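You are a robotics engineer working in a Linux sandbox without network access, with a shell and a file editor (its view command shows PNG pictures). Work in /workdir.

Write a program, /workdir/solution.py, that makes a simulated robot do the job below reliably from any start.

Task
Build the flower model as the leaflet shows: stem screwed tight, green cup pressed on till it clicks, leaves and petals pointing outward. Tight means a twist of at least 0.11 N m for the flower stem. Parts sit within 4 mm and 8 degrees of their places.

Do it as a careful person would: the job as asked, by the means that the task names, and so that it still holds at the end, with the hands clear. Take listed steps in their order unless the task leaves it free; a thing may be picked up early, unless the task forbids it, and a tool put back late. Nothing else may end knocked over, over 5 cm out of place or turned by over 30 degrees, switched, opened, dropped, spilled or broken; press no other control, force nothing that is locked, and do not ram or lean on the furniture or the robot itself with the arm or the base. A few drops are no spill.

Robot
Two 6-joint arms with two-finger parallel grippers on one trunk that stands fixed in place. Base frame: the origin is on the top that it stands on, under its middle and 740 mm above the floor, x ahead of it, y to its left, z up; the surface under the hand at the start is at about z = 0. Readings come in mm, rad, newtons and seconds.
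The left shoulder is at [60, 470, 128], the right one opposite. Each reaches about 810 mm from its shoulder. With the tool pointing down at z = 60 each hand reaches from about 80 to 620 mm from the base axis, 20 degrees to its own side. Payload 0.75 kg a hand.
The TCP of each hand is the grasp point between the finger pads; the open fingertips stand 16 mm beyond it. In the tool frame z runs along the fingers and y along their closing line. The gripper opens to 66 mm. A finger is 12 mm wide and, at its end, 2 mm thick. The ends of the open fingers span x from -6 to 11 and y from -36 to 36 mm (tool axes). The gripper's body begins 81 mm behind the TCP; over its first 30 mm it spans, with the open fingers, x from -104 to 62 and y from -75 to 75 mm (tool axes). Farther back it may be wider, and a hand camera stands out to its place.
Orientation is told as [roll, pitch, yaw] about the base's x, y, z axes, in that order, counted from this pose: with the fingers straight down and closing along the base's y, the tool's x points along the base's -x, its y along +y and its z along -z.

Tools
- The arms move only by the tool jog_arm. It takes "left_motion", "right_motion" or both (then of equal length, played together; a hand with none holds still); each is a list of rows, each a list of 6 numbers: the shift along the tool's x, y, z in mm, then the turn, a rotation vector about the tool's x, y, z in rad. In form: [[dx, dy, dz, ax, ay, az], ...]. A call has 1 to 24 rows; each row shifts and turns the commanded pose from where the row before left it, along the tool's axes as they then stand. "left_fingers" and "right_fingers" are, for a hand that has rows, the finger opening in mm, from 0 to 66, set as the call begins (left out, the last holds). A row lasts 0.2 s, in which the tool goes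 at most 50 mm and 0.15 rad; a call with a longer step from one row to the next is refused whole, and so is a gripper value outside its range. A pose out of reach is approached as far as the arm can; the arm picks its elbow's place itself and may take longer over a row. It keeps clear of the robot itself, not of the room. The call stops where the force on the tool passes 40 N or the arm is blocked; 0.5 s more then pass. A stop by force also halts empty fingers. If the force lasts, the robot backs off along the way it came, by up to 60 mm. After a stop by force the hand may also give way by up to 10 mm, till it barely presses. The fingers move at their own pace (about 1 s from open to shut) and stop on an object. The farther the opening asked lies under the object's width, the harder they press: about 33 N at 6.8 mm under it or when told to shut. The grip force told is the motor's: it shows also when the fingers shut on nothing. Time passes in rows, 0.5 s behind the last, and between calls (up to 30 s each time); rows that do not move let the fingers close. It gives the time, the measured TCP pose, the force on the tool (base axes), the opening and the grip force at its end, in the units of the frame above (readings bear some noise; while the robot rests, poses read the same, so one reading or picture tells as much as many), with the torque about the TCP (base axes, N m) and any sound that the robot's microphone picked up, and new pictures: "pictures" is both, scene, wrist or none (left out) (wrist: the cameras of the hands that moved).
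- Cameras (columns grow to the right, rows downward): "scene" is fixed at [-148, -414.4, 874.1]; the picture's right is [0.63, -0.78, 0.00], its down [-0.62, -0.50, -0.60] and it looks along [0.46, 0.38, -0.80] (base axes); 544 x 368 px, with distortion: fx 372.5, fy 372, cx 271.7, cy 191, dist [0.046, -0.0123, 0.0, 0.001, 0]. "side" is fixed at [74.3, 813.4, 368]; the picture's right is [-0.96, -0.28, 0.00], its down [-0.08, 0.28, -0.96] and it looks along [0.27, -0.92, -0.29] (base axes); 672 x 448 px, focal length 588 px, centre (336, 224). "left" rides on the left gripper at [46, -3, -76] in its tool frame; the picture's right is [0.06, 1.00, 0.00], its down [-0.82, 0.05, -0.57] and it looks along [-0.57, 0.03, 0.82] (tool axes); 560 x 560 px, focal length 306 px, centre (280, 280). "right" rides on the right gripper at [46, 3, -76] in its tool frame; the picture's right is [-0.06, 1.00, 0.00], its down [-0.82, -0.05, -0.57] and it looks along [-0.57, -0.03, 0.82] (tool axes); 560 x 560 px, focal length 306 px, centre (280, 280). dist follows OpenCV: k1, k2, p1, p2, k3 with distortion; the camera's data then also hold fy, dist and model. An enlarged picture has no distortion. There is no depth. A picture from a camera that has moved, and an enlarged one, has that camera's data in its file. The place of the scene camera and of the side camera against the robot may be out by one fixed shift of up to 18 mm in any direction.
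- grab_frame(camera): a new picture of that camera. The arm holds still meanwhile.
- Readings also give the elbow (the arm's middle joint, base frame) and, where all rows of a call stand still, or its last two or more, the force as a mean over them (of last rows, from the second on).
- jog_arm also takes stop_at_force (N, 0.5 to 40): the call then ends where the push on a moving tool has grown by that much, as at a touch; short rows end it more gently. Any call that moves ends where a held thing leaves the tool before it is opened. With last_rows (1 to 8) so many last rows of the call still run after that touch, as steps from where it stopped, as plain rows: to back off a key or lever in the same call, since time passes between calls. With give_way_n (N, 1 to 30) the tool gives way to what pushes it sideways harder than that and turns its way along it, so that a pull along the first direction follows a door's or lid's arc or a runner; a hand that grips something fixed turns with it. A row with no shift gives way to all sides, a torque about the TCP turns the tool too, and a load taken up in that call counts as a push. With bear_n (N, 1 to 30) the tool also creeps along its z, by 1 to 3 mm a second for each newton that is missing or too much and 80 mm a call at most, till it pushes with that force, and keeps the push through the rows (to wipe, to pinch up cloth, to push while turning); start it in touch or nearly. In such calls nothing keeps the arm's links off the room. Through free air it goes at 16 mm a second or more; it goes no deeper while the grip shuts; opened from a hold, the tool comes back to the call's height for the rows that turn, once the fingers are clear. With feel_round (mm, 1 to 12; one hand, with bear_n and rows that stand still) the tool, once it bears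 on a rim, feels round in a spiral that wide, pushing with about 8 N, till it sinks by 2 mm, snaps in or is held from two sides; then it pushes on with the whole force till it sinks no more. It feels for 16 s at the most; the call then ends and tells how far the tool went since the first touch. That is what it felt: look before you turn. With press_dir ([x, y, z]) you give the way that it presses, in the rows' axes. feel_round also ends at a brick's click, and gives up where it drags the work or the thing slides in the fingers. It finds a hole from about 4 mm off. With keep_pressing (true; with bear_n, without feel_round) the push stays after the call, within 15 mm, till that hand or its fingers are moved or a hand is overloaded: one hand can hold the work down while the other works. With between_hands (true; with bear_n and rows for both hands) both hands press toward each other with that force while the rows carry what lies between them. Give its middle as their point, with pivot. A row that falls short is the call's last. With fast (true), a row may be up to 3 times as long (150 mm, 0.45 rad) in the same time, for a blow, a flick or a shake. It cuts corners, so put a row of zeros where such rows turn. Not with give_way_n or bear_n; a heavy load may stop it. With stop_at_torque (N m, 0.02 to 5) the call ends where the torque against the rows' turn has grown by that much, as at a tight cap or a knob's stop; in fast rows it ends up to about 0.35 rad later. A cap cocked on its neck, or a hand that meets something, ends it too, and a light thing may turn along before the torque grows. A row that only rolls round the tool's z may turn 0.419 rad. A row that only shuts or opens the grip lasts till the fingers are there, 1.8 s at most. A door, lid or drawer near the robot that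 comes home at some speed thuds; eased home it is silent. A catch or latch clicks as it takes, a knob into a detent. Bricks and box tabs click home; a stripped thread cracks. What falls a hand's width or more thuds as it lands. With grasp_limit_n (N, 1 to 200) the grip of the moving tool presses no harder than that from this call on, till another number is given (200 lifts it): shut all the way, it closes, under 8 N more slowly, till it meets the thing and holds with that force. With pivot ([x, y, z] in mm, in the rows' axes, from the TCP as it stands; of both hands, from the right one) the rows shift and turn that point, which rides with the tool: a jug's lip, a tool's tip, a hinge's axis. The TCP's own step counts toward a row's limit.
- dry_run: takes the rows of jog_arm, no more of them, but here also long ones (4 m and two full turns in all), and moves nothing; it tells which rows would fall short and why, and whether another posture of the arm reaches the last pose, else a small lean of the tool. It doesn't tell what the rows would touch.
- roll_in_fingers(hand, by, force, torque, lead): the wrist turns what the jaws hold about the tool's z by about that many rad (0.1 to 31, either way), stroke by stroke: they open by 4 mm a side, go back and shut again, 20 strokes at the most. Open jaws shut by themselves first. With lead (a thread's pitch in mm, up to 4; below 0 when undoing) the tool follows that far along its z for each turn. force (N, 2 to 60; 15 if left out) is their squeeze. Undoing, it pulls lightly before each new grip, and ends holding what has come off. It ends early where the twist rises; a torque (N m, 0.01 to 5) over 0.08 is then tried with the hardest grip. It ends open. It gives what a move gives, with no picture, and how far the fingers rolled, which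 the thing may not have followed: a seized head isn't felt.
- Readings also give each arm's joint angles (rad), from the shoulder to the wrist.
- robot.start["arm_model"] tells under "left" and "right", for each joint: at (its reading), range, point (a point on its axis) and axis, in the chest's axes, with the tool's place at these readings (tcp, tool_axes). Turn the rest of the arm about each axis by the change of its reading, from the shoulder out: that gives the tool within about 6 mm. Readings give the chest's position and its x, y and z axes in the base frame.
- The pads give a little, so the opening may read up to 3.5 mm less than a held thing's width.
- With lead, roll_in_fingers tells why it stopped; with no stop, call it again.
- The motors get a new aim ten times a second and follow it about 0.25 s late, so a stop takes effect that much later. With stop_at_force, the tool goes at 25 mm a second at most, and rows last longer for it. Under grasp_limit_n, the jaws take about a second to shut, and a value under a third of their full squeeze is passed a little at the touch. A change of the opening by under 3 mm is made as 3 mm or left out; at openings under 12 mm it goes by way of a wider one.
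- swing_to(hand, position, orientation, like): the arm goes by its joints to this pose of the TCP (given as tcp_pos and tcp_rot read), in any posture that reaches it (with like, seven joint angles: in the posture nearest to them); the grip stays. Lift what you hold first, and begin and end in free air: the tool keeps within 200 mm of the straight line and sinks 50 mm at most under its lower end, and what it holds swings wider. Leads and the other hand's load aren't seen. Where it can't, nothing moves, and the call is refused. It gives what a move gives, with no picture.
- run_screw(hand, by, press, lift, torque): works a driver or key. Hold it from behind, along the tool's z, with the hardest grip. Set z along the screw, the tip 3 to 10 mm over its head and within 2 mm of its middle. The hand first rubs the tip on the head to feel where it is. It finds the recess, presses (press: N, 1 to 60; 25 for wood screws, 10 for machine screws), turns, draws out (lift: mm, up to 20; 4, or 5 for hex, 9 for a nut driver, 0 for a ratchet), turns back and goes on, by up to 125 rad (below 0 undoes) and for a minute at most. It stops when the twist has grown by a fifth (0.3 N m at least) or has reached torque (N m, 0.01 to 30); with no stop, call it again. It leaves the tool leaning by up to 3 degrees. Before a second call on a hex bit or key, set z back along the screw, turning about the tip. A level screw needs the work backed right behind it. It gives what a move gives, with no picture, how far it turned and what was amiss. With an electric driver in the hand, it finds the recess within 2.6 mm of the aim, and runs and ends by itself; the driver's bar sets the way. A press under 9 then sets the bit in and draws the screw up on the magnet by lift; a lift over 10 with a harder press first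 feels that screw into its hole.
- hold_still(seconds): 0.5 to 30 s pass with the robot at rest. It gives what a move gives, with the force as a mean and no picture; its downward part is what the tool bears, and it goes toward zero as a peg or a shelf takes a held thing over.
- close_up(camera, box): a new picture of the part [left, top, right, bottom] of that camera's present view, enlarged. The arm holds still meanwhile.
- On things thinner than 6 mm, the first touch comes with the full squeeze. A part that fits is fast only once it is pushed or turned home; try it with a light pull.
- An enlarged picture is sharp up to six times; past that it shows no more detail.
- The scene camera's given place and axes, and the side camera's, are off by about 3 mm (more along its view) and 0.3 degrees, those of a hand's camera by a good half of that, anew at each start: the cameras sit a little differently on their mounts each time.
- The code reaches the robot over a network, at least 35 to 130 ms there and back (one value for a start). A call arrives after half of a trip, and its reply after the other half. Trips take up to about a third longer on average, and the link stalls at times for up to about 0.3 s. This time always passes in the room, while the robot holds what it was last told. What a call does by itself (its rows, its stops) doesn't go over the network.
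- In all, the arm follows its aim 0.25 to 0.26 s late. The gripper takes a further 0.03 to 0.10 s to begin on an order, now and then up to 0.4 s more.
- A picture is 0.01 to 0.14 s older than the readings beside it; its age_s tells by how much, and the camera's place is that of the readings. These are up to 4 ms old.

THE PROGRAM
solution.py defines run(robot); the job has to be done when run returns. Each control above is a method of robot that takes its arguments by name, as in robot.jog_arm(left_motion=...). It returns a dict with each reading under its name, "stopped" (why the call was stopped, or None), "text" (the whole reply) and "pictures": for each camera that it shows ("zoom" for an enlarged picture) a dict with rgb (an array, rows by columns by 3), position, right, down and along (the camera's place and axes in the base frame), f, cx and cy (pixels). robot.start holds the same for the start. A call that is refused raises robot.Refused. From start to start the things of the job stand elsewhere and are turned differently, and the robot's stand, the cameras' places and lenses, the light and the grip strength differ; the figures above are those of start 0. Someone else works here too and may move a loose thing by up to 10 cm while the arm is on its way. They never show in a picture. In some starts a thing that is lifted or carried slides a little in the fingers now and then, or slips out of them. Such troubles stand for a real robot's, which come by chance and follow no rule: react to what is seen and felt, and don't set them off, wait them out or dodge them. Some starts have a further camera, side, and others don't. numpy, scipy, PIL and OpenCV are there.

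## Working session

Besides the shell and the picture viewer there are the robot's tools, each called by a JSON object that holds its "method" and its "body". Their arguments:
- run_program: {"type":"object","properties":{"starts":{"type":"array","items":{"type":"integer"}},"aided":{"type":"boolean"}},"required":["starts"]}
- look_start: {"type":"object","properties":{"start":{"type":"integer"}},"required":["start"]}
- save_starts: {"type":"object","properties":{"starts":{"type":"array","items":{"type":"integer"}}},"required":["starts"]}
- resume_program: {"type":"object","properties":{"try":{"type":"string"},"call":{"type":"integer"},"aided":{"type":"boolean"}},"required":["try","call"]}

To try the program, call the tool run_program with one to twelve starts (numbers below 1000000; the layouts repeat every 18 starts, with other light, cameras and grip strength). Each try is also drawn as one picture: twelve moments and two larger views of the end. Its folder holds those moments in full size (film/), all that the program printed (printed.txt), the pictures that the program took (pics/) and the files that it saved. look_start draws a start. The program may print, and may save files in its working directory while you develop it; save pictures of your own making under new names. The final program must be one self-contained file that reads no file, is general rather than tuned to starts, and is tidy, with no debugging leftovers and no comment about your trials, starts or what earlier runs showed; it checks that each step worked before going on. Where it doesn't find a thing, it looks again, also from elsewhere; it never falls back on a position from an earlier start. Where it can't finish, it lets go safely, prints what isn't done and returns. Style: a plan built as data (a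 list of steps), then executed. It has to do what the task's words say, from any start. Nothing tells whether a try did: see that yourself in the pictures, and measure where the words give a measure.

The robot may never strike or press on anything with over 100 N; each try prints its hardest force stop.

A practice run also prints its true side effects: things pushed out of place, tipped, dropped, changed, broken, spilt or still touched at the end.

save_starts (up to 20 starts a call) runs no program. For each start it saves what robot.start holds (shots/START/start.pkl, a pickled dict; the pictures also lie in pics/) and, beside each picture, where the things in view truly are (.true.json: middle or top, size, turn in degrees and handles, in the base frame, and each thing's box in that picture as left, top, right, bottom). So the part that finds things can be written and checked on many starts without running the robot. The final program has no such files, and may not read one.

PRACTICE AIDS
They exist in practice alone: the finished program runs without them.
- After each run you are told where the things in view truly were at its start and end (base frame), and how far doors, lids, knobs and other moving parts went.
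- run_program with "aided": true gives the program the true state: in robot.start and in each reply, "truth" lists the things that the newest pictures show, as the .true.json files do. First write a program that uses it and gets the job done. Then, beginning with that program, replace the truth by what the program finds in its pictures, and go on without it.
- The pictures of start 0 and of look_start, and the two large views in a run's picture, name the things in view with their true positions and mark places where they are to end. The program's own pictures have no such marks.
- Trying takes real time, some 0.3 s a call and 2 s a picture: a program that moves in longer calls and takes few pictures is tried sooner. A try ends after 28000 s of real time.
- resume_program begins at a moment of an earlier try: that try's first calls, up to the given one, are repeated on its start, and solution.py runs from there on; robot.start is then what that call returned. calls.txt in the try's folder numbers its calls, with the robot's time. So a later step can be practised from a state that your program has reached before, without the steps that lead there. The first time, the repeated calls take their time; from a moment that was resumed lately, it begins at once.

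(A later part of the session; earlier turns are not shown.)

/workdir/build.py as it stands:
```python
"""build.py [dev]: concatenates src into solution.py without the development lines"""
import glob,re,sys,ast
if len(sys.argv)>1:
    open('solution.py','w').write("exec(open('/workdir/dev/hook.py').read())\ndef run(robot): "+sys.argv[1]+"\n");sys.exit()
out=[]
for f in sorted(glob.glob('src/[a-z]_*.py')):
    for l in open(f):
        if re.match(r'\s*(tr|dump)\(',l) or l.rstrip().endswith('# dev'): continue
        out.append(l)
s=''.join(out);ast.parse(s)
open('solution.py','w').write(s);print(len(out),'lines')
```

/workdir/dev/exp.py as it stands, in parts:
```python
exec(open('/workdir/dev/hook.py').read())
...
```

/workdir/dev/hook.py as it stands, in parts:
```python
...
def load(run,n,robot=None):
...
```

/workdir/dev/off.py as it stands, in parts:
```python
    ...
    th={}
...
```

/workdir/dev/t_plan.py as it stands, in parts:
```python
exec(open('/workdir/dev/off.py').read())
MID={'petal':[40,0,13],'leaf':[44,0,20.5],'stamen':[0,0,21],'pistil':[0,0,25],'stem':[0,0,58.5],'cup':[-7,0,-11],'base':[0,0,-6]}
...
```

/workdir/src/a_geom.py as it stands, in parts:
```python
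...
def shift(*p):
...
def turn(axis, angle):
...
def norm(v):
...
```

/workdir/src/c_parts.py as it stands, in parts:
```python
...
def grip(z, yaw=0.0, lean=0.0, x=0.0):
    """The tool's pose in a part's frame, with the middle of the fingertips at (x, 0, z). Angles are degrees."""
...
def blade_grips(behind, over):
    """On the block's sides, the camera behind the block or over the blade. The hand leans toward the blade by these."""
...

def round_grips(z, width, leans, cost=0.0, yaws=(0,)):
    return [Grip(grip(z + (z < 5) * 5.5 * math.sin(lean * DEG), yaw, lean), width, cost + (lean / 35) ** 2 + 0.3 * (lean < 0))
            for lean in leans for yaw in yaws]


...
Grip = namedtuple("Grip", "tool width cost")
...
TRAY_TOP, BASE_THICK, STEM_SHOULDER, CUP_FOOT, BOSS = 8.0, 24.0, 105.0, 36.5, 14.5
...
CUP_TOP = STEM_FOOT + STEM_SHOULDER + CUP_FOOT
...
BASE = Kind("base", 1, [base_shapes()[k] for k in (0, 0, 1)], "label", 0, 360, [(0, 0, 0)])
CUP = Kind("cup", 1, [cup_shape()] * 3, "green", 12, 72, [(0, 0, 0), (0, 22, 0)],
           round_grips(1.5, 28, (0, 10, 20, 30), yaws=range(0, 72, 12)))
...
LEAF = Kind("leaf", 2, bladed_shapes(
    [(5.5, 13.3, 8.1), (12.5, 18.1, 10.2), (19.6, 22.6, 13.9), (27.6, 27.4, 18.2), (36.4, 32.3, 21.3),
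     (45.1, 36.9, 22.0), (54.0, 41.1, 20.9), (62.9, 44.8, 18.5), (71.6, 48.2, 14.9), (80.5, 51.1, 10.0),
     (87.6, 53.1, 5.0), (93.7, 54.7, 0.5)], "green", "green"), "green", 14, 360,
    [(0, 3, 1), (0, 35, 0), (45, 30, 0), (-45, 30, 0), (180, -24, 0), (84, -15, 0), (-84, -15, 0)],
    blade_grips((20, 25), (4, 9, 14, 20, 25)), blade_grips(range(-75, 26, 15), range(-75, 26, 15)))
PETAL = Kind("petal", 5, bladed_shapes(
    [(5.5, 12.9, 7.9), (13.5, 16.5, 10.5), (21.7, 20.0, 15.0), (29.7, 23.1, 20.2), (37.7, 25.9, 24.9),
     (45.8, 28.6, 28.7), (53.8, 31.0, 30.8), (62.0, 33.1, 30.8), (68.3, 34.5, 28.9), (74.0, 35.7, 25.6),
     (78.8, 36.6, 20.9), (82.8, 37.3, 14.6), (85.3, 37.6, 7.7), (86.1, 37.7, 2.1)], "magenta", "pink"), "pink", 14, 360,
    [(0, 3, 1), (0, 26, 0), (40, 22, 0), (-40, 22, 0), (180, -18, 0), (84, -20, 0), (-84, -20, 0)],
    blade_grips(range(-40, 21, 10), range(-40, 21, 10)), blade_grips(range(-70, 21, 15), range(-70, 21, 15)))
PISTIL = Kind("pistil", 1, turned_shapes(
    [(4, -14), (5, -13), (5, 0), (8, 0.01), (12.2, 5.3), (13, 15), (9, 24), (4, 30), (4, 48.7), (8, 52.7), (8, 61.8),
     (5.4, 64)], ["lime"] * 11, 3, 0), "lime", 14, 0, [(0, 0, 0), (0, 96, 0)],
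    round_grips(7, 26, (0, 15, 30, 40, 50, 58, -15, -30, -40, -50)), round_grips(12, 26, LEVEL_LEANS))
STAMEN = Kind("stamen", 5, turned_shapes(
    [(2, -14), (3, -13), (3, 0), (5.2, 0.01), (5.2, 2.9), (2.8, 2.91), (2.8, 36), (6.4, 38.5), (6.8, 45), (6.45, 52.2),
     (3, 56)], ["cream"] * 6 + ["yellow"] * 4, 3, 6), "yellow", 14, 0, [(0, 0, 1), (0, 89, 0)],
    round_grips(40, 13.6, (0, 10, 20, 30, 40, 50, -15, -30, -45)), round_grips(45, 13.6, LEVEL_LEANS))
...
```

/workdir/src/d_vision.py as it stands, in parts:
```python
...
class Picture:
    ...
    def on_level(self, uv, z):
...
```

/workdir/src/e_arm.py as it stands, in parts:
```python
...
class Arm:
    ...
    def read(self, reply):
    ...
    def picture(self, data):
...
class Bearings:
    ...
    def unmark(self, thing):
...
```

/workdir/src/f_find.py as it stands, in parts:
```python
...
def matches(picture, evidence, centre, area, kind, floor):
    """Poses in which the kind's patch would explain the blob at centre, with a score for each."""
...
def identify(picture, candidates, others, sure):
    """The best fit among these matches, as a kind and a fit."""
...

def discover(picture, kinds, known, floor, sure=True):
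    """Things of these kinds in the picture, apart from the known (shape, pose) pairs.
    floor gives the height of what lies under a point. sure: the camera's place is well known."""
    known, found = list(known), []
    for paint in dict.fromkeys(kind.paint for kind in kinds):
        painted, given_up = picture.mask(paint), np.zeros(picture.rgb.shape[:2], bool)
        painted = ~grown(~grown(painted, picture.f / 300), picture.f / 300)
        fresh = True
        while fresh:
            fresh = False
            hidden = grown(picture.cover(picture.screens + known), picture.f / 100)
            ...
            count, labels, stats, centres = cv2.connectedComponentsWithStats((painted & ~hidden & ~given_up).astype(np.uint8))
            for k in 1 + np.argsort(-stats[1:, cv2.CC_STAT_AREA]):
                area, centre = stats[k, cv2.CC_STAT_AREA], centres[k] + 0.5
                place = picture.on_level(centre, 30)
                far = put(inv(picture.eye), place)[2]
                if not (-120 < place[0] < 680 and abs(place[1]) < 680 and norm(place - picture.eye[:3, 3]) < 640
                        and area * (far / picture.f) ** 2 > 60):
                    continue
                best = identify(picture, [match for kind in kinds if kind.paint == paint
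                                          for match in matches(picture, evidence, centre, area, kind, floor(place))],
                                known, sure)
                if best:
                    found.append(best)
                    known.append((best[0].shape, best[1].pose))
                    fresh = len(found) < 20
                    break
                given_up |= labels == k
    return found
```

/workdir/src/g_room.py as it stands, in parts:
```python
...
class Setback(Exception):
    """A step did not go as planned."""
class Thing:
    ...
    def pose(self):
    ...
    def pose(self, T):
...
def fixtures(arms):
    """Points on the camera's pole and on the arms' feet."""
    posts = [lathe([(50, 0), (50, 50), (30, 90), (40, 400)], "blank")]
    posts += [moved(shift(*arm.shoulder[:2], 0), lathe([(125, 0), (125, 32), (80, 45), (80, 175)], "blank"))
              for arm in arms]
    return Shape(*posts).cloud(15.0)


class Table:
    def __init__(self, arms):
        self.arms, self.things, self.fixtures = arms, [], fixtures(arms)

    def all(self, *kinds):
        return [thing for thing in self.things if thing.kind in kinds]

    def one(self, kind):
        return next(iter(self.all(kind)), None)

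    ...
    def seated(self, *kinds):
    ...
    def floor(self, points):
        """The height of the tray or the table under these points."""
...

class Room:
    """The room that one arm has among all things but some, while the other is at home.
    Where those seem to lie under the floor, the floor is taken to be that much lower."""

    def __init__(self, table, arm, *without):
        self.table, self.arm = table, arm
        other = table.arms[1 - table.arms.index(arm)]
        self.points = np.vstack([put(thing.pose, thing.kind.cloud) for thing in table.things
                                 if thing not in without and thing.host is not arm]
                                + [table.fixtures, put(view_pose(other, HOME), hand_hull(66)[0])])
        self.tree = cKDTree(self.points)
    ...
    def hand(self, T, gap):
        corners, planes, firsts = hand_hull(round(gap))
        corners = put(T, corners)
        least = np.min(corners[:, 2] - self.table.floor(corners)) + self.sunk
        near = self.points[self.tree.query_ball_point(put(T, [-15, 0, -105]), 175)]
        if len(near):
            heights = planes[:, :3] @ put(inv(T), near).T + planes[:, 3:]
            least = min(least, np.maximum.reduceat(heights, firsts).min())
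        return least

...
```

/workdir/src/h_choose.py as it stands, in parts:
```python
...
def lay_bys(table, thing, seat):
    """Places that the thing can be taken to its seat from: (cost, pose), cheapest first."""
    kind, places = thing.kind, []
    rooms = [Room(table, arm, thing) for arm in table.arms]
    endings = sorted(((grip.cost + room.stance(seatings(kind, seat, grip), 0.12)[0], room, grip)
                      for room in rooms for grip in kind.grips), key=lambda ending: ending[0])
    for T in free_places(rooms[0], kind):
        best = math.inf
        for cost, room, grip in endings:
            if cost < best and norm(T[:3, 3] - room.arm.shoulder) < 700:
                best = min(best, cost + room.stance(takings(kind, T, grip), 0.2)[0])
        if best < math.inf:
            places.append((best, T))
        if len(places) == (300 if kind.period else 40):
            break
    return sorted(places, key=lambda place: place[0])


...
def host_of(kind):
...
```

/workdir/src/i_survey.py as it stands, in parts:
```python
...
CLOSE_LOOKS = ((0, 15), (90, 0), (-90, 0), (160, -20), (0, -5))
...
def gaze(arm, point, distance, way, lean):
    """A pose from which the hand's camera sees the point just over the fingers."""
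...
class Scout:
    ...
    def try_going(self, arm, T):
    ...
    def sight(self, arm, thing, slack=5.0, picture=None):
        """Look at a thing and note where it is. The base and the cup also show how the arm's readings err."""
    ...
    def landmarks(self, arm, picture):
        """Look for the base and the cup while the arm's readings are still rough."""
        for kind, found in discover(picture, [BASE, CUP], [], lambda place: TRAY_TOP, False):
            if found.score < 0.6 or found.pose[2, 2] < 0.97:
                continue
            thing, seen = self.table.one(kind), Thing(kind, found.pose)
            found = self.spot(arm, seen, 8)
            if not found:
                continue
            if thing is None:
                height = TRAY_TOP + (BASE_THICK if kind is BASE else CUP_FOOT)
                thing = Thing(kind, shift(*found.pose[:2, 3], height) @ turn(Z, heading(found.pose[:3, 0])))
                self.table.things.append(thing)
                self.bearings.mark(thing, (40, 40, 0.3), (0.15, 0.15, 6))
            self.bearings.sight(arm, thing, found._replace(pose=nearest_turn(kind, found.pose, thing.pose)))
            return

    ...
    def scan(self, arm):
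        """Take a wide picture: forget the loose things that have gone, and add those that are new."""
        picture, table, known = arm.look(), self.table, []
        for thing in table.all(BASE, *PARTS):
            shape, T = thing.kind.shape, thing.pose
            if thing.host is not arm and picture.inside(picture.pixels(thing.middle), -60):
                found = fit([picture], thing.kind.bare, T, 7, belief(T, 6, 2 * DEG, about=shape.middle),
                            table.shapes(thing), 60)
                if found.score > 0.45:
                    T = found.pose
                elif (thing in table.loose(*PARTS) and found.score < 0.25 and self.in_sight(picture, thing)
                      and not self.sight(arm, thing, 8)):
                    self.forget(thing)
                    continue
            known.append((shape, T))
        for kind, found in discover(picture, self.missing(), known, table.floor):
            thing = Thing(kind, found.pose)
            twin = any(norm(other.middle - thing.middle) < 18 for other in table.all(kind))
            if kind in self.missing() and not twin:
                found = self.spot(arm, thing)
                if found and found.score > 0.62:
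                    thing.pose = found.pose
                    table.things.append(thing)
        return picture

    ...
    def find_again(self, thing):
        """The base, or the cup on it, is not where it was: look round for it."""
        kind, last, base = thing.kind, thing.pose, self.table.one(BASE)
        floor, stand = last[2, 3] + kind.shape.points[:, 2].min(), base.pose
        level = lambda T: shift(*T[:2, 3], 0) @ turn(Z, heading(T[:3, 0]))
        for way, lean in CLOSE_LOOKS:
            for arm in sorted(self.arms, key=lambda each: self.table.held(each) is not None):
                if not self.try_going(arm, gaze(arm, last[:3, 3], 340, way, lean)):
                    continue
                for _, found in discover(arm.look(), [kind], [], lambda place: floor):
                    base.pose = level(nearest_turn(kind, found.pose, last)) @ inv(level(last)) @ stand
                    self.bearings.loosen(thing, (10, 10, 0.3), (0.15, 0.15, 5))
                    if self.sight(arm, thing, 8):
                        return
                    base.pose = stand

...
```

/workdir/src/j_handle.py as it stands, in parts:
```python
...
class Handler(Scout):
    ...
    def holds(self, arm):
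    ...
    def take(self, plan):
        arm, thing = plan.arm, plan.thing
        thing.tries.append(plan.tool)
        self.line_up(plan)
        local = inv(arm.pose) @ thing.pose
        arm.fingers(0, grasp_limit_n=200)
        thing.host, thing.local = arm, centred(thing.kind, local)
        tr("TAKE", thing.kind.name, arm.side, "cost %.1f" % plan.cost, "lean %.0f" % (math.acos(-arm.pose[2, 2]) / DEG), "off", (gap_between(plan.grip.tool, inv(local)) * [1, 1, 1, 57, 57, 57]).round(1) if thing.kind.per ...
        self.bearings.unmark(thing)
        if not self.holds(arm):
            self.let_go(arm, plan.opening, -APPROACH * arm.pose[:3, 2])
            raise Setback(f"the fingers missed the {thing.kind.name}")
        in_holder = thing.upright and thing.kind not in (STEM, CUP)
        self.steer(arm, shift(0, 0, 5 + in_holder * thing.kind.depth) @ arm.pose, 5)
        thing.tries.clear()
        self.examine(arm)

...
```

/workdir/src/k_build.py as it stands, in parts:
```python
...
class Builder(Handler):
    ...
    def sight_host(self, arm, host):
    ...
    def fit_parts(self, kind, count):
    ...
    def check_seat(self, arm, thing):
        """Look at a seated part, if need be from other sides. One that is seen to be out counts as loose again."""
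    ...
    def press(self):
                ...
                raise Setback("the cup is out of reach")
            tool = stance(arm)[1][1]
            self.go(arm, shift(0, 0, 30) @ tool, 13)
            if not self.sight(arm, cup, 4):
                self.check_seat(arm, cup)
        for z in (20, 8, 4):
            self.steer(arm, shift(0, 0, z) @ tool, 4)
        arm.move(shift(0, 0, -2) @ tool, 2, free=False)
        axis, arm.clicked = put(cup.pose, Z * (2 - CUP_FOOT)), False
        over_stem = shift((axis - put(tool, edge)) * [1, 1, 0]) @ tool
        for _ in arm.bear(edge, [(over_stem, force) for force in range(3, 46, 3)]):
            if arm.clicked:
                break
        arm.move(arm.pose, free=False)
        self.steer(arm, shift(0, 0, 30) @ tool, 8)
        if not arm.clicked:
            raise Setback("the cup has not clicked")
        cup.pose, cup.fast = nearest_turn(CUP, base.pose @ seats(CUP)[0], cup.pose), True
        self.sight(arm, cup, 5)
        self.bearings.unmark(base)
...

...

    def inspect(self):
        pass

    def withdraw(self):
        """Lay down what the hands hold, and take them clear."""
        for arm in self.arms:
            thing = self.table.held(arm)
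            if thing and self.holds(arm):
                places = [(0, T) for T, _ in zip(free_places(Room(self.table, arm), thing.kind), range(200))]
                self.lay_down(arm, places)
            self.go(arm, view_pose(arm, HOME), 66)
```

{"method": "run_program", "body": {"starts": [1]}}

```text
start 1: the program ran to its end; ended at 44 s after 701 calls; force stops 0; side effects: none; picture: runs/057_start1/film.png
truly, at the start (base frame, mm): flower model base middle [332.0, 121.0, 26.0], turned -175.0 degrees; model petal middle [126.0, 320.0, 4.0], turned -31.0 degrees; model petal middle [343.0, 392.0, 35.0], turned -90.0 degrees; model petal middle [510.0, 430.0, 5.0], turned 116.0 degrees; model petal middle [297.0, 272.0, 35.0], turned -90.0 degrees; model petal middle [387.0, 272.0, 35.0], turned -90.0 degrees; model leaf middle [474.0, -306.0, 7.0], turned 96.0 degrees; model leaf middle [391.0, -233.0, 41.0], turned -90.0 degrees; model stamen middle [249.0, -87.0, 44.0], turned -90.0 degrees; model stamen middle [249.0, -129.0, 44.0], turned -90.0 degrees; model stamen middle [249.0, -171.0, 44.0], turned -90.0 degrees; model stamen middle [249.0, -213.0, 44.0], turned -90.0 degrees; model stamen middle [248.0, -255.0, 44.0], turned -90.0 degrees; model pistil middle [296.0, -249.0, 47.0], turned -95.0 degrees; flower stem middle [301.0, -122.0, 67.0], turned -90.0 degrees; sepal cup middle [396.0, -87.0, 34.0], turned -90.0 degrees
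truly, at the end (base frame, mm): flower model base middle [332.0, 121.0, 26.0], turned -175.0 degrees; model petal middle [126.0, 320.0, 4.0], turned -31.0 degrees; model petal middle [343.0, 392.0, 35.0], turned -90.0 degrees; model petal middle [510.0, 430.0, 5.0], turned 116.0 degrees; model petal middle [297.0, 272.0, 35.0], turned -90.0 degrees; model petal middle [387.0, 272.0, 35.0], turned -90.0 degrees; model leaf middle [474.0, -306.0, 7.0], turned 96.0 degrees; model leaf middle [391.0, -233.0, 41.0], turned -90.0 degrees; model stamen middle [249.0, -87.0, 44.0], turned -90.0 degrees; model stamen middle [249.0, -129.0, 44.0], turned -90.0 degrees; model stamen middle [249.0, -171.0, 44.0], turned -90.0 degrees; model stamen middle [249.0, -213.0, 44.0], turned -90.0 degrees; model stamen middle [248.0, -255.0, 44.0], turned -90.0 degrees; model pistil middle [296.0, -249.0, 47.0], turned -95.0 degrees; flower stem middle [301.0, -122.0, 67.0], turned -90.0 degrees; sepal cup middle [396.0, -87.0, 34.0], turned -90.0 degrees
```

```bash
cd /workdir && cut -c1-700 runs/057_start1/out.txt | head -7
```

```text
{'stopped': None, 'text': 'every row is in reach', 'every row is in reach': ''}
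{'stopped': None, 'text': "left hand would fall short: row 5 (row 5: the arm would meet the robot's body; short by 7.0 mm and 0.0 rad; no clear posture reaches the last pose from here; it does with the tool turned by [-0.035, 0.262, 0.035] rad about the base axes)", 'left hand would fall short': "row 5 (row 5: the arm would meet the robot's body; short by 7.0 mm and 0.0 rad; no clear posture reaches the last pose from here; it does with the tool turned by [-0.035, 0.262, 0.035] rad about the base axes)"}
{'stopped': None, 'text': 'every row is in reach', 'every row is in reach': ''}
{'stopped': None, 'text': 'every row is in reach', 'every row is in reach': ''}
{'stopped': None, 'text': 'every row is in reach', 'every row is in reach': ''}
{'stopped': None, 'text': "left hand would fall short: row 5 (row 5: the arm would meet the robot's body; short by 28.0 mm and 0.0 rad; no clear posture reaches the last pose from here)", 'left hand would fall short': "row 5 (row 5: the arm would meet the robot's body; short by 28.0 mm and 0.0 rad; no clear posture reaches the last pose from here)"}
{'stopped': None, 'text': 'every row is in reach', 'every row is in reach': ''}
```

```bash
cd /workdir && mkdir -p /tmp/w && cd /tmp/w && cat > /workdir/dev/m_foot.py <<'EOF'
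exec(open('/workdir/dev/off.py').read())
import re
D=pickle.load(open('/workdir/runs/057_start1/dry.pkl','rb'))
T=np.array([d[0] for d in D]);bad=np.array(["row 5: the arm would meet the robot's body" in d[2] for d in D]);oth=np.array([d[2]!='every row is in reach' for d in D])&~bad
print(len(D),bad.sum(),oth.sum(),set(re.sub(r'[-\d.]+','#',d[2])[:110] for d,o in zip(D,oth) if o))
rel=T[:,:3,3]-[60,470,0];r=np.hypot(rel[:,0],rel[:,1]);a=np.degrees(np.arctan2(rel[:,1],rel[:,0]))
inl=np.degrees(np.arcsin(np.sum(T[:,:2,2]*rel[:,:2],1)/r))  # fingers tipped outward
for lo,hi in((-50,-20),(-20,0),(0,15),(15,30),(30,50)):
    m=(inl>=lo)&(inl<hi)&~oth
    print('tip out',lo,hi,' '.join(f"{x}:{bad[m&(r>=x)&(r<x+15)].sum()}/{(m&(r>=x)&(r<x+15)).sum()}" for x in range(130,260,15)))
from scipy.optimize import differential_evolution as de
def clear(p,box):
    R1,H1,R2,H2=p[:4];out=np.full(len(T),1e9)
    for x,z,y,rad in p[4:].reshape(-1,4):
      for s in(1,-1):
        P=T[:,:3,0]*x+T[:,:3,2]*z+T[:,:3,1]*y*s+rel
        for R,H in((R1,H1),(R2,H2)):
            e=np.maximum(np.abs(P[:,:2])-R,0) if box else np.maximum(np.hypot(P[:,0],P[:,1])-R,0)[:,None]
            out=np.minimum(out,np.sqrt((e**2).sum(1)+np.maximum(P[:,2]-H,0)**2)-rad)
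    return out
for box in(0,1):
    f=lambda p:np.sum(np.minimum(np.maximum(0,np.where(bad,1,-1)*clear(p,box)+1),15)[~oth])
    res=de(f,[(60,130),(10,90),(0,100),(80,250)]+[(-20,20),(-60,20),(0,40),(0,60)]+[(-90,0),(-170,-60),(0,60),(0,70)]+[(0,70),(-170,-60),(0,60),(0,70)],maxiter=150,popsize=8,seed=1,polish=False)
    print(box,res.fun,res.x.round(),((clear(res.x,box)<0)!=bad)[~oth].sum())
EOF
time python3 /workdir/dev/m_foot.py
```

```text
700 173 0 set()
tip out -50 -20 130:0/5 145:0/12 160:0/9 175:0/11 190:0/11 205:0/9 220:0/10 235:0/11 250:0/3
tip out -20 0 130:29/32 145:19/33 160:1/29 175:0/31 190:0/30 205:0/33 220:0/28 235:0/24 250:0/15
tip out 0 15 130:30/32 145:24/26 160:12/23 175:5/23 190:1/30 205:0/24 220:0/32 235:0/29 250:0/20
tip out 15 30 130:6/6 145:12/12 160:12/15 175:6/8 190:2/12 205:1/13 220:1/15 235:2/13 250:0/7
tip out 30 50 130:0/0 145:0/0 160:1/1 175:1/1 190:2/4 205:1/2 220:2/4 235:1/6 250:2/6
0 109.90887836754806 [ 100.   71.   59.   98.   -2.  -51.   18.   47.  -85. -108.   22.   31.    1. -101.   32.   61.] 28
1 240.12366009625373 [ 74.  11.  34.  95.  -6. -52.  30.   4. -42. -65.  44.  70.  35. -67.  49.  67.] 33
real	0m18.060s
user	0m17.783s
sys	0m0.075s
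```

```bash
cd /tmp/w && cat >> /workdir/dev/m_foot.py <<'EOF'
EOF
python3 - <<'EOF'
s=open('/workdir/dev/m_foot.py').read();s=s[:s.index('for box in(0,1)')]
s+='''
def cl(p):
    R,H=p[:2];out=np.full(len(T),1e9)
    for x,z,rad in p[2:].reshape(-1,3):
        P=T[:,:3,0]*x+T[:,:3,2]*z+rel
        out=np.minimum(out,np.hypot(np.maximum(np.hypot(P[:,0],P[:,1])-R,0),np.maximum(P[:,2]-H,0))-rad)
    return out
for seed in range(3):
    f=lambda p:np.sum(np.minimum(np.maximum(0,np.where(bad,1,-1)*cl(p)+1),15))
    res=de(f,[(40,130),(10,200),(-20,20),(-60,20),(0,70),(-100,0),(-170,-60),(0,90),(-20,70),(-170,-60),(0,90)],maxiter=400,popsize=12,seed=seed,polish=False)
    c=cl(res.x);print(res.fun,res.x.round(),((c<0)!=bad).sum(),'bad passed',np.sort(c[bad&(c>0)]).round(),'good barred',np.sort(c[~bad&(c<0)]).round())
'''
open('/workdir/dev/m_foot.py','w').write(s)
EOF
python3 /workdir/dev/m_foot.py | tail -3; cd /workdir; rm -f v/*; python3 mont.py v/a.png 2 560 shots/1/pics/*scene.png shots/17/pics/*scene.png
```

```text
149.21895040822022 [ 130.   68.   -6.  -44.   30.  -94.  -99.   13.   -4. -102.   62.] 29 bad passed [1. 2. 2. 2. 2. 3. 3. 4. 5. 6. 6. 7. 8.] good barred [-12.  -9.  -7.  -6.  -6.  -5.  -3.  -3.  -3.  -2.  -2.  -2.  -2.  -1.  -0.  -0.]
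149.05449378275748 [ 130.   69.   -7.  -45.   30.  -99. -101.   10.   -4. -102.   62.] 31 bad passed [0. 0. 0. 1. 2. 2. 3. 3. 3. 3. 4. 5. 6. 7. 7. 8.] good barred [-12.  -8.  -6.  -6.  -6.  -5.  -3.  -3.  -3.  -2.  -2.  -2.  -2.  -1.  -1.]
150.11269001491203 [ 129.   66.   -7.  -42.   31.  -92.  -91.   16.   -4. -100.   63.] 30 bad passed [0. 0. 1. 2. 2. 2. 3. 3. 3. 3. 4. 5. 6. 7. 8. 9.] good barred [-11.  -9.  -6.  -6.  -5.  -5.  -3.  -3.  -2.  -2.  -2.  -2.  -1.  -1.]
```

View /workdir/v/a.png

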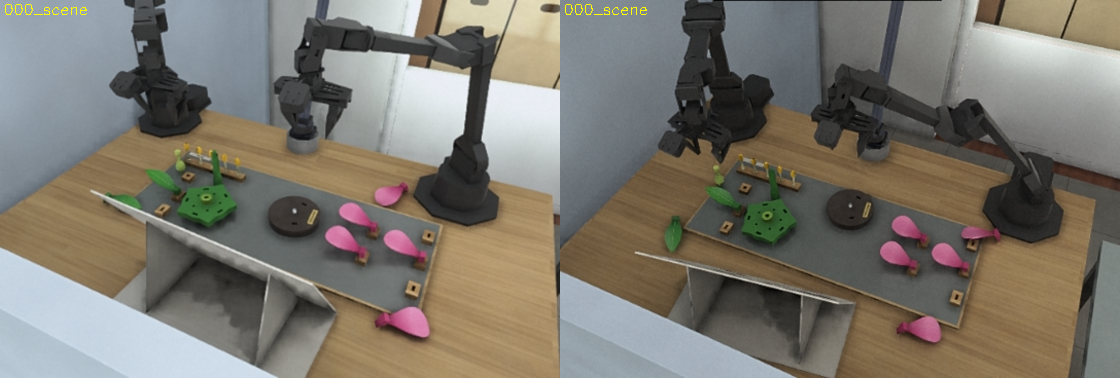

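```bash
cd /tmp/w && python3 - <<'EOF'
s=open('/workdir/dev/m_foot.py').read();s=s[:s.index('def cl(p)')]
s+='''
def cl(p):
    R,H,K,B=p[:4];out=np.full(len(T),1e9)
    for x,z,y,rad in p[4:].reshape(-1,4):
      for s in(1,-1):
        P=T[:,:3,0]*x+T[:,:3,2]*z+T[:,:3,1]*y*s+rel
        A=np.abs(P[:,:2]);d=np.hypot(*np.maximum(A-B,0).T)
        out=np.minimum(out,np.hypot(np.maximum(d-R,0),np.maximum(P[:,2]-H,0))-rad+K*(P[:,2]-H))
    return out
for seed in range(3):
    f=lambda p:np.sum(np.minimum(np.maximum(0,np.where(bad,1,-1)*cl(p)+1),15))
    res=de(f,[(0,150),(0,200),(0,0.5),(0,110),(-20,20),(-60,20),(0,40),(0,70),(-100,0),(-170,-60),(0,60),(0,90),(-20,70),(-170,-60),(0,60),(0,90)],maxiter=400,popsize=12,seed=seed,polish=False)
    c=cl(res.x);print(res.fun,res.x.round(1),((c<0)!=bad).sum(),'bad passed',np.sort(c[bad&(c>0)]).round(),'good barred',np.sort(c[~bad&(c<0)]).round())
'''
open('/workdir/dev/m_foot.py','w').write(s)
EOF
python3 /workdir/dev/m_foot.py | tail -3
```

```text
100.23041651196095 [  66.8   71.     0.    11.    -2.9  -57.7   19.4   67.3  -96.6 -120.4   13.5   46.1    0.8 -110.5   58.1   59.9] 27 bad passed [ 0.  0.  0.  0.  0.  1.  1.  1.  2.  3.  3.  4.  4. 19.] good barred [-8. -6. -4. -4. -4. -3. -2. -1. -1. -1. -1. -1. -0.]
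138.17934415757327 [  35.7  145.7    0.4   12.7   -0.9  -58.9   28.3   67.2  -93.4 -164.8   31.8   36.1   21.7 -141.2    3.6   54.4] 23 bad passed [ 1.  1.  1.  3.  4.  4.  6.  6.  6. 20.] good barred [-25.  -9.  -8.  -6.  -5.  -5.  -5.  -4.  -4.  -4.  -3.  -1.  -0.]
137.5463011994644 [  58.9   57.     0.    11.9    2.2   -2.4   16.5   51.1  -98.7 -110.    19.    51.7   -1.6  -63.1   23.8   80.4] 26 bad passed [ 0.  1.  1.  2.  2.  4.  4.  7. 15. 18.] good barred [-9. -6. -6. -5. -5. -4. -4. -4. -4. -3. -3. -3. -2. -1. -1. -0.]
```

```bash
cd /workdir && python3 - <<'EOF'
p='/workdir/src/g_room.py';s=open(p).read()
s=s.replace("[(125, 0), (125, 32), (80, 45), (80, 175)]","[(105, 0), (105, 15), (75, 25), (75, 175)]")
s=s.replace('''class Table:
''','''def foot_room(arm, T):
    """About how much nearer to the arm's foot the robot lets the hand come."""
    spots = put(T, [[-6, 0, -44], [-95, 0, -99], [-4, 0, -102]]) - arm.shoulder * [1, 1, 0]
    out, up = np.hypot(spots[:, 0], spots[:, 1]) - 130, spots[:, 2] - 68
    return np.min(np.hypot(np.maximum(out, 0), np.maximum(up, 0)) - [25, 8, 57])


class Table:
''')
s=s.replace("least = np.min(corners[:, 2] - self.table.floor(corners)) + self.sunk","least = min(np.min(corners[:, 2] - self.table.floor(corners)) + self.sunk, foot_room(self.arm, T))")
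open(p,'w').write(s)
EOF
cd /tmp/w && (python3 /workdir/dev/t_plan.py 1 17 0 9 > a.txt & python3 /workdir/dev/t_plan.py 14 10 7 12 > b.txt; wait; cat a.txt b.txt)
```

```text
1 [442, 651] stem: 1  leaf: R[205,2,2+0s] R[205,2,2+0s]  cup: 1  petal: 0 0 1 1 2  pistil: 2  stamen: 0 1 1 2 1 5s
17 [479, 545] stem: 0  leaf: R[239,2,2+0s] 1  cup: 0  petal: 1 1 1 1 1  pistil: 1  stamen: 2 3 1 0 0 5s
0 [556, 537] stem: 0  leaf: R[286,2,2+0s] R[233,3,2+0s]  cup: 0  petal: 2 4 R[300,2,1+0s] 2 1  pistil: 2  stamen: 2 2 1 0 0 11s
9 [425, 627] stem: 1  leaf: R[267,2,2+0s] 2  cup: 1  petal: 0 1 1 1 1  pistil: 2  stamen: 0 1 2 1 1 4s
14 [548, 560] stem: 0  leaf: R[244,2,2+0s] 1  cup: 0  petal: 2 4 R[300,1,1+0s] 2 1  pistil: 1  stamen: 2 3 1 1 0 5s
10 [547, 572] stem: 0  leaf: 2 1  cup: 0  petal: 2 3 R[266,1,2+0s] 2 1  pistil: R[40,11,2+0s]  stamen: 2 3 1 1 0 5s
7 [535, 495] stem: 0  leaf: 1 1  cup: 0  petal: 2 2 4 1 1  pistil: R[40,10,4+0s]  stamen: 1 1 0 0 1 7s
12 [478, 506] stem: 0  leaf: 3 1  cup: 0  petal: 1 1 1 1 1  pistil: 3  stamen: 1 1 0 0 1 4s
```

```bash
cd /workdir && python3 - <<'EOF'
def sub(p,*pairs):
    p='/workdir/src/'+p;s=open(p).read()
    for a,b in pairs:
        assert s.count(a)==1,(p,a,s.count(a))
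        s=s.replace(a,b)
    open(p,'w').write(s)
sub('c_parts.py',
('''def round_grips(''','''def under_grips():
    """On the block of a blade that lies on its back, from behind."""
    return [Grip(grip(13, yaw, -lean if yaw else lean), 14.0, 6 + (lean - 140) / 10 + bool(yaw))
            for yaw in (0, 180) for lean in range(140, 165, 4)]


def round_grips('''),
("blade_grips((20, 25), (4, 9, 14, 20, 25)), blade_grips(range(-75, 26, 15), range(-75, 26, 15)))","blade_grips((20, 25), (4, 9, 14, 20, 25)), blade_grips(range(-75, 26, 15), range(-75, 26, 15)) + under_grips())"),
("    blade_grips(range(-40, 21, 10), range(-40, 21, 10)), blade_grips(range(-70, 21, 15), range(-70, 21, 15)))","    blade_grips(range(-40, 21, 10), range(-40, 21, 10)),\n    blade_grips(range(-70, 21, 15), range(-70, 21, 15)) + under_grips())"))
sub('h_choose.py',
('''    return sorted(places, key=lambda place: place[0])
''','''    if kind in (LEAF, PETAL) and thing.pose[2, 2] < 0:
        places += [(cost + pitch / 10, on_tip(kind, T, pitch)) for cost, T in places for pitch in (74, 82, 90)]
    return sorted(places, key=lambda place: place[0])


def on_tip(kind, T, pitch):
    """A blade that lies at T, raised onto its tip. Let go there, it sinks back the right way up."""
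    tip = max(kind.shape.points, key=lambda point: point[0])
    return shift(2 * Z) @ T @ shift(tip) @ turn(Y, (pitch - kind.rests[1][1]) * DEG) @ shift(-tip)
'''))
sub('f_find.py',
("def discover(picture, kinds, known, floor, sure=True):","def discover(picture, kinds, known, floors, sure=True):"),
("floor gives the height of what lies under a point. sure: the camera's place is well known.","floors gives the heights at which a thing at a pixel may lie. sure: the camera's place is well known."),
('''                best = identify(picture, [match for kind in kinds if kind.paint == paint
                                          for match in matches(picture, evidence, centre, area, kind, floor(place))],
                                known, sure)
''','''                attempts = (identify(picture, [match for kind in kinds if kind.paint == paint
                                               for match in matches(picture, evidence, centre, area, kind, floor)],
                                     known, sure) for floor in floors(centre))
                best = max(filter(None, attempts), key=lambda attempt: attempt[1].score, default=None)
'''))
sub('g_room.py',
('''

class Room:''','''
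    def floors(self, picture, pixel):
        """The heights at which a thing at this pixel may lie: on the tray or table, on the base or on the cup."""
        tops = [thing.pose[:3, 3] for thing in self.all(BASE, CUP)]
        return [self.floor(picture.on_level(pixel, 30))] + [
            top[2] for top in tops if norm(picture.on_level(pixel, top[2] + 10) - top) < 90]


class Room:'''))
sub('i_survey.py',
("lambda place: TRAY_TOP, False","lambda pixel: [TRAY_TOP], False"),
("known, table.floor):","known, lambda pixel: table.floors(picture, pixel)):"),
("lambda place: floor):","lambda pixel: [floor]):"))
sub('j_handle.py',
('''        self.bearings.unmark(thing)
        if not self.holds(arm):''','''        self.bearings.unmark(thing)
        for each in self.arms:
            each.clicked = False
        if not self.holds(arm):'''))
sub('k_build.py',
('''        axis, arm.clicked = put(cup.pose, Z * (2 - CUP_FOOT)), False
        over_stem = shift((axis - put(tool, edge)) * [1, 1, 0]) @ tool
''','''        over_stem = shift((put(cup.pose, Z * (2 - CUP_FOOT)) - put(tool, edge)) * [1, 1, 0]) @ tool
        clicked = lambda: any(each.clicked for each in self.arms)
'''),
('''            if arm.clicked:
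                break
''','''            if clicked():
                break
'''),
('''        if not arm.clicked:
            raise Setback("the cup has not clicked")
''','''        if not clicked():
            cup.tries.append(tool)
            home = self.sight(arm, cup, 5) and (inv(base.pose) @ cup.pose)[2, 3] < CUP_TOP + 2.5
            if len(cup.tries) < 3 or not home:
                raise Setback("the cup has not clicked")
'''),
('''    def inspect(self):
        pass
''','''    def inspect(self):
        """Look at every part once more. What has come out is put back."""
        for kinds in ((LEAF,), (PETAL, PISTIL, STAMEN)):
            for kind in kinds:
                self.fit_parts(kind, kind.count)
            host = self.table.one(host_of(kinds[0]))
            arm = min(self.arms, key=lambda each: norm(each.shoulder - host.middle))
            looks = [(0, 50), (0, 35)] if host.kind is BASE else CLOSE_LOOKS
            if any(self.try_going(arm, gaze(arm, host.pose[:3, 3], 280, *look)) and self.sight_host(arm, host)
                   for look in looks):
                for thing in self.table.seated(*kinds):
                    self.check_seat(arm, thing)
'''))
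EOF
grep -n "floor" src/f_find.py | head; python3 build.py && python3 -c "import solution"; python3 build.py "whole(robot,4)"
```

```text
6:def resting_poses(kind, floor):
13:            yield shift(0, 0, floor + height - put(T, kind.shape.points)[:, 2].min()) @ T, upright
16:def matches(picture, evidence, centre, area, kind, floor):
18:    depth = put(inv(picture.eye), picture.on_level(centre, floor + 25))[2]
25:    for T, upright in resting_poses(kind, floor):
58:def discover(picture, kinds, known, floors, sure=True):
60:    floors gives the heights at which a thing at a pixel may lie. sure: the camera's place is well known."""
79:                                               for match in matches(picture, evidence, centre, area, kind, floor)],
80:                                     known, sure) for floor in floors(centre))
2027 lines
```

{"method": "run_program", "body": {"starts": [1,7,10,17]}}

```text
start 1: the program ran to its end; ended at 1037 s after 814 calls; force stops 0; side effects: none; picture: runs/058_start1/film.png
truly, at the start (base frame, mm): flower model base middle [332.0, 121.0, 26.0], turned -175.0 degrees; model petal middle [126.0, 320.0, 4.0], turned -31.0 degrees; model petal middle [343.0, 392.0, 35.0], turned -90.0 degrees; model petal middle [510.0, 430.0, 5.0], turned 116.0 degrees; model petal middle [297.0, 272.0, 35.0], turned -90.0 degrees; model petal middle [387.0, 272.0, 35.0], turned -90.0 degrees; model leaf middle [474.0, -306.0, 7.0], turned 96.0 degrees; model leaf middle [391.0, -233.0, 41.0], turned -90.0 degrees; model stamen middle [249.0, -87.0, 44.0], turned -90.0 degrees; model stamen middle [249.0, -129.0, 44.0], turned -90.0 degrees; model stamen middle [249.0, -171.0, 44.0], turned -90.0 degrees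; model stamen middle [249.0, -213.0, 44.0], turned -90.0 degrees; model stamen middle [248.0, -255.0, 44.0], turned -90.0 degrees; model pistil middle [296.0, -249.0, 47.0], turned -95.0 degrees; flower stem middle [301.0, -122.0, 67.0], turned -90.0 degrees; sepal cup middle [396.0, -87.0, 34.0], turned -90.0 degrees
truly, at the end (base frame, mm): flower model base middle [332.0, 121.0, 26.0], turned -175.0 degrees; model petal middle [339.0, 27.0, 182.0], turned -86.0 degrees; model petal middle [247.0, 85.0, 183.0], turned -158.0 degrees; model petal middle [421.0, 97.0, 184.0], turned -14.0 degrees; model petal middle [272.0, 189.0, 186.0], turned 130.0 degrees; model petal middle [380.0, 198.0, 187.0], turned 58.0 degrees; model leaf middle [409.0, 158.0, 50.0], turned 25.0 degrees; model leaf middle [249.0, 143.0, 50.0], turned 165.0 degrees; model stamen middle [329.0, 153.0, 195.0], turned -85.0 degrees; model stamen middle [363.0, 132.0, 195.0], turned -143.0 degrees; model stamen middle [299.0, 127.0, 194.0], turned -59.0 degrees; model stamen middle [354.0, 93.0, 194.0], turned 74.0 degrees; model stamen middle [314.0, 90.0, 193.0], turned 135.0 degrees; model pistil middle [332.0, 118.0, 213.0], turned -168.0 degrees; flower stem middle [332.0, 121.0, 91.0], turned -110.0 degrees; sepal cup middle [325.0, 122.0, 163.0], turned -104.0 degrees
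put in stamen 4: the stamen is not in its seat
put in stamen 5: the right arm was stopped: stopped in row 14 (right hand): the arm was blocked; the commanded pose is now the measured one
The flower is built.

start 7: the program ran to its end; ended at 1162 s after 941 calls; force stops 0; side effects: none; picture: runs/058_start7/film.png
truly, at the start (base frame, mm): flower model base middle [271.0, -22.0, 26.0], turned -19.0 degrees; model petal middle [194.0, 219.0, 8.0], turned -5.0 degrees; model petal middle [345.0, 284.0, 35.0], turned -90.0 degrees; model petal middle [496.0, 319.0, 5.0], turned 106.0 degrees; model petal middle [300.0, 164.0, 35.0], turned -90.0 degrees; model petal middle [390.0, 164.0, 35.0], turned -90.0 degrees; model leaf middle [460.0, -340.0, 41.0], turned -90.0 degrees; model leaf middle [395.0, -340.0, 41.0], turned -90.0 degrees; model stamen middle [253.0, -195.0, 44.0], turned -90.0 degrees; model stamen middle [253.0, -237.0, 44.0], turned -90.0 degrees; model stamen middle [253.0, -279.0, 44.0], turned -90.0 degrees; model stamen middle [253.0, -321.0, 44.0], turned -90.0 degrees; model stamen middle [253.0, -363.0, 44.0], turned -90.0 degrees; model pistil middle [220.0, -485.0, 11.0], turned -174.0 degrees; flower stem middle [305.0, -230.0, 67.0], turned -90.0 degrees; sepal cup middle [400.0, -195.0, 34.0], turned -90.0 degrees
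truly, at the end (base frame, mm): flower model base middle [270.0, -25.0, 26.0], turned -22.0 degrees; model petal middle [285.0, -115.0, 184.0], turned -80.0 degrees; model petal middle [188.0, -69.0, 183.0], turned -152.0 degrees; model petal middle [360.0, -37.0, 186.0], turned -8.0 degrees; model petal middle [203.0, 39.0, 184.0], turned 136.0 degrees; model petal middle [309.0, 58.0, 185.0], turned 64.0 degrees; model leaf middle [184.0, -21.0, 50.0], turned 178.0 degrees; model leaf middle [333.0, -82.0, 50.0], turned -42.0 degrees; model stamen middle [254.0, -55.0, 194.0], turned -115.0 degrees; model stamen middle [235.0, -20.0, 194.0], turned -82.0 degrees; model stamen middle [299.0, -9.0, 195.0], turned -108.0 degrees; model stamen middle [293.0, -49.0, 195.0], turned -12.0 degrees; model stamen middle [263.0, 8.0, 194.0], turned -21.0 degrees; model pistil middle [269.0, -25.0, 213.0], turned 62.0 degrees; flower stem middle [270.0, -25.0, 91.0], turned -79.0 degrees; sepal cup middle [266.0, -31.0, 163.0], turned -26.0 degrees
put in the pistil: the right arm was stopped: stopped in row 9 (right hand): the arm was blocked; the commanded pose is now the measured one
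The flower is built.

start 10: the program ran to its end; ended at 180 s after 120 calls; force stops 0; side effects: none; picture: runs/058_start10/film.png
truly, at the start (base frame, mm): flower model base middle [363.0, 15.0, 26.0], turned -19.0 degrees; model petal middle [107.0, 178.0, 4.0], turned -91.0 degrees; model petal middle [345.0, 284.0, 35.0], turned -90.0 degrees; model petal middle [497.0, 357.0, 4.0], turned 118.0 degrees; model petal middle [300.0, 164.0, 35.0], turned -90.0 degrees; model petal middle [390.0, 164.0, 35.0], turned -90.0 degrees; model leaf middle [460.0, -340.0, 41.0], turned -90.0 degrees; model leaf middle [395.0, -340.0, 41.0], turned -90.0 degrees; model stamen middle [253.0, -195.0, 44.0], turned -90.0 degrees; model stamen middle [253.0, -237.0, 44.0], turned -90.0 degrees; model stamen middle [253.0, -279.0, 44.0], turned -90.0 degrees; model stamen middle [253.0, -321.0, 44.0], turned -90.0 degrees; model stamen middle [253.0, -363.0, 44.0], turned -90.0 degrees; model pistil middle [101.0, -333.0, 11.0], turned -88.0 degrees; flower stem middle [305.0, -230.0, 67.0], turned -90.0 degrees; sepal cup middle [400.0, -195.0, 34.0], turned -90.0 degrees
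truly, at the end (base frame, mm): flower model base middle [363.0, 15.0, 26.0], turned -19.0 degrees; model petal middle [107.0, 178.0, 4.0], turned -91.0 degrees; model petal middle [345.0, 284.0, 35.0], turned -90.0 degrees; model petal middle [497.0, 357.0, 4.0], turned 118.0 degrees; model petal middle [300.0, 164.0, 35.0], turned -90.0 degrees; model petal middle [390.0, 164.0, 35.0], turned -90.0 degrees; model leaf middle [460.0, -340.0, 41.0], turned -90.0 degrees; model leaf middle [395.0, -340.0, 41.0], turned -90.0 degrees; model stamen middle [253.0, -195.0, 44.0], turned -90.0 degrees; model stamen middle [253.0, -237.0, 44.0], turned -90.0 degrees; model stamen middle [253.0, -279.0, 44.0], turned -90.0 degrees; model stamen middle [253.0, -321.0, 44.0], turned -90.0 degrees; model stamen middle [253.0, -363.0, 44.0], turned -90.0 degrees; model pistil middle [101.0, -333.0, 11.0], turned -88.0 degrees; flower stem middle [363.0, 15.0, 96.0], turned -79.0 degrees; sepal cup middle [400.0, -195.0, 34.0], turned -90.0 degrees
screw the stem tight: a place is out of reach
screw the stem tight: a place is out of reach
screw the stem tight: a place is out of reach
screw the stem tight: a place is out of reach
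Not done: screw the stem tight; put in leaf 1; put in leaf 2; set the cup on the stem; press the cup till it clicks; put in petal 1; put in petal 2; put in petal 3; put in petal 4; put in petal 5; put in the pistil; put in stamen 1; put in stamen 2; put in stamen 3; put in stamen 4; put in stamen 5; check the flower

start 17: the program ran to its end; ended at 782 s after 563 calls; force stops 0; side effects: none; picture: runs/058_start17/film.png
truly, at the start (base frame, mm): flower model base middle [263.0, 36.0, 26.0], turned -171.0 degrees; model petal middle [203.0, 389.0, 11.0], turned -54.0 degrees; model petal middle [328.0, 335.0, 35.0], turned -89.0 degrees; model petal middle [523.0, 321.0, 4.0], turned 113.0 degrees; model petal middle [286.0, 214.0, 35.0], turned -89.0 degrees; model petal middle [376.0, 216.0, 35.0], turned -89.0 degrees; model leaf middle [523.0, -363.0, 3.0], turned 29.0 degrees; model leaf middle [393.0, -288.0, 41.0], turned -89.0 degrees; model stamen middle [248.0, -146.0, 44.0], turned -89.0 degrees; model stamen middle [249.0, -188.0, 44.0], turned -89.0 degrees; model stamen middle [250.0, -230.0, 44.0], turned -89.0 degrees; model stamen middle [251.0, -272.0, 44.0], turned -89.0 degrees; model stamen middle [252.0, -314.0, 44.0], turned -89.0 degrees; model pistil middle [325.0, -347.0, 47.0], turned -175.0 degrees; flower stem middle [301.0, -180.0, 67.0], turned -89.0 degrees; sepal cup middle [394.0, -142.0, 34.0], turned -89.0 degrees
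truly, at the end (base frame, mm): flower model base middle [263.0, 36.0, 26.0], turned -171.0 degrees; model petal middle [203.0, 388.0, 11.0], turned -56.0 degrees; model petal middle [181.0, -5.0, 184.0], turned -153.0 degrees; model petal middle [277.0, -56.0, 184.0], turned -81.0 degrees; model petal middle [306.0, 118.0, 184.0], turned 63.0 degrees; model petal middle [355.0, 21.0, 184.0], turned -9.0 degrees; model leaf middle [339.0, 77.0, 50.0], turned 29.0 degrees; model leaf middle [179.0, 52.0, 50.0], turned 169.0 degrees; model stamen middle [248.0, -147.0, 44.0], turned -89.0 degrees; model stamen middle [249.0, -189.0, 44.0], turned -89.0 degrees; model stamen middle [250.0, -231.0, 44.0], turned -89.0 degrees; model stamen middle [251.0, -273.0, 44.0], turned -89.0 degrees; model stamen middle [252.0, -315.0, 44.0], turned -89.0 degrees; model pistil middle [325.0, -348.0, 47.0], turned -175.0 degrees; flower stem middle [263.0, 36.0, 91.0], turned -76.0 degrees; sepal cup middle [256.0, 37.0, 163.0], turned -99.0 degrees
put in petal 5: the fingers do not get round the petal
put in petal 5: the fingers do not get round the petal
put in petal 5: the fingers do not get round the petal
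put in petal 5: the fingers do not get round the petal
Not done: put in petal 5; put in the pistil; put in stamen 1; put in stamen 2; put in stamen 3; put in stamen 4; put in stamen 5; check the flower
```

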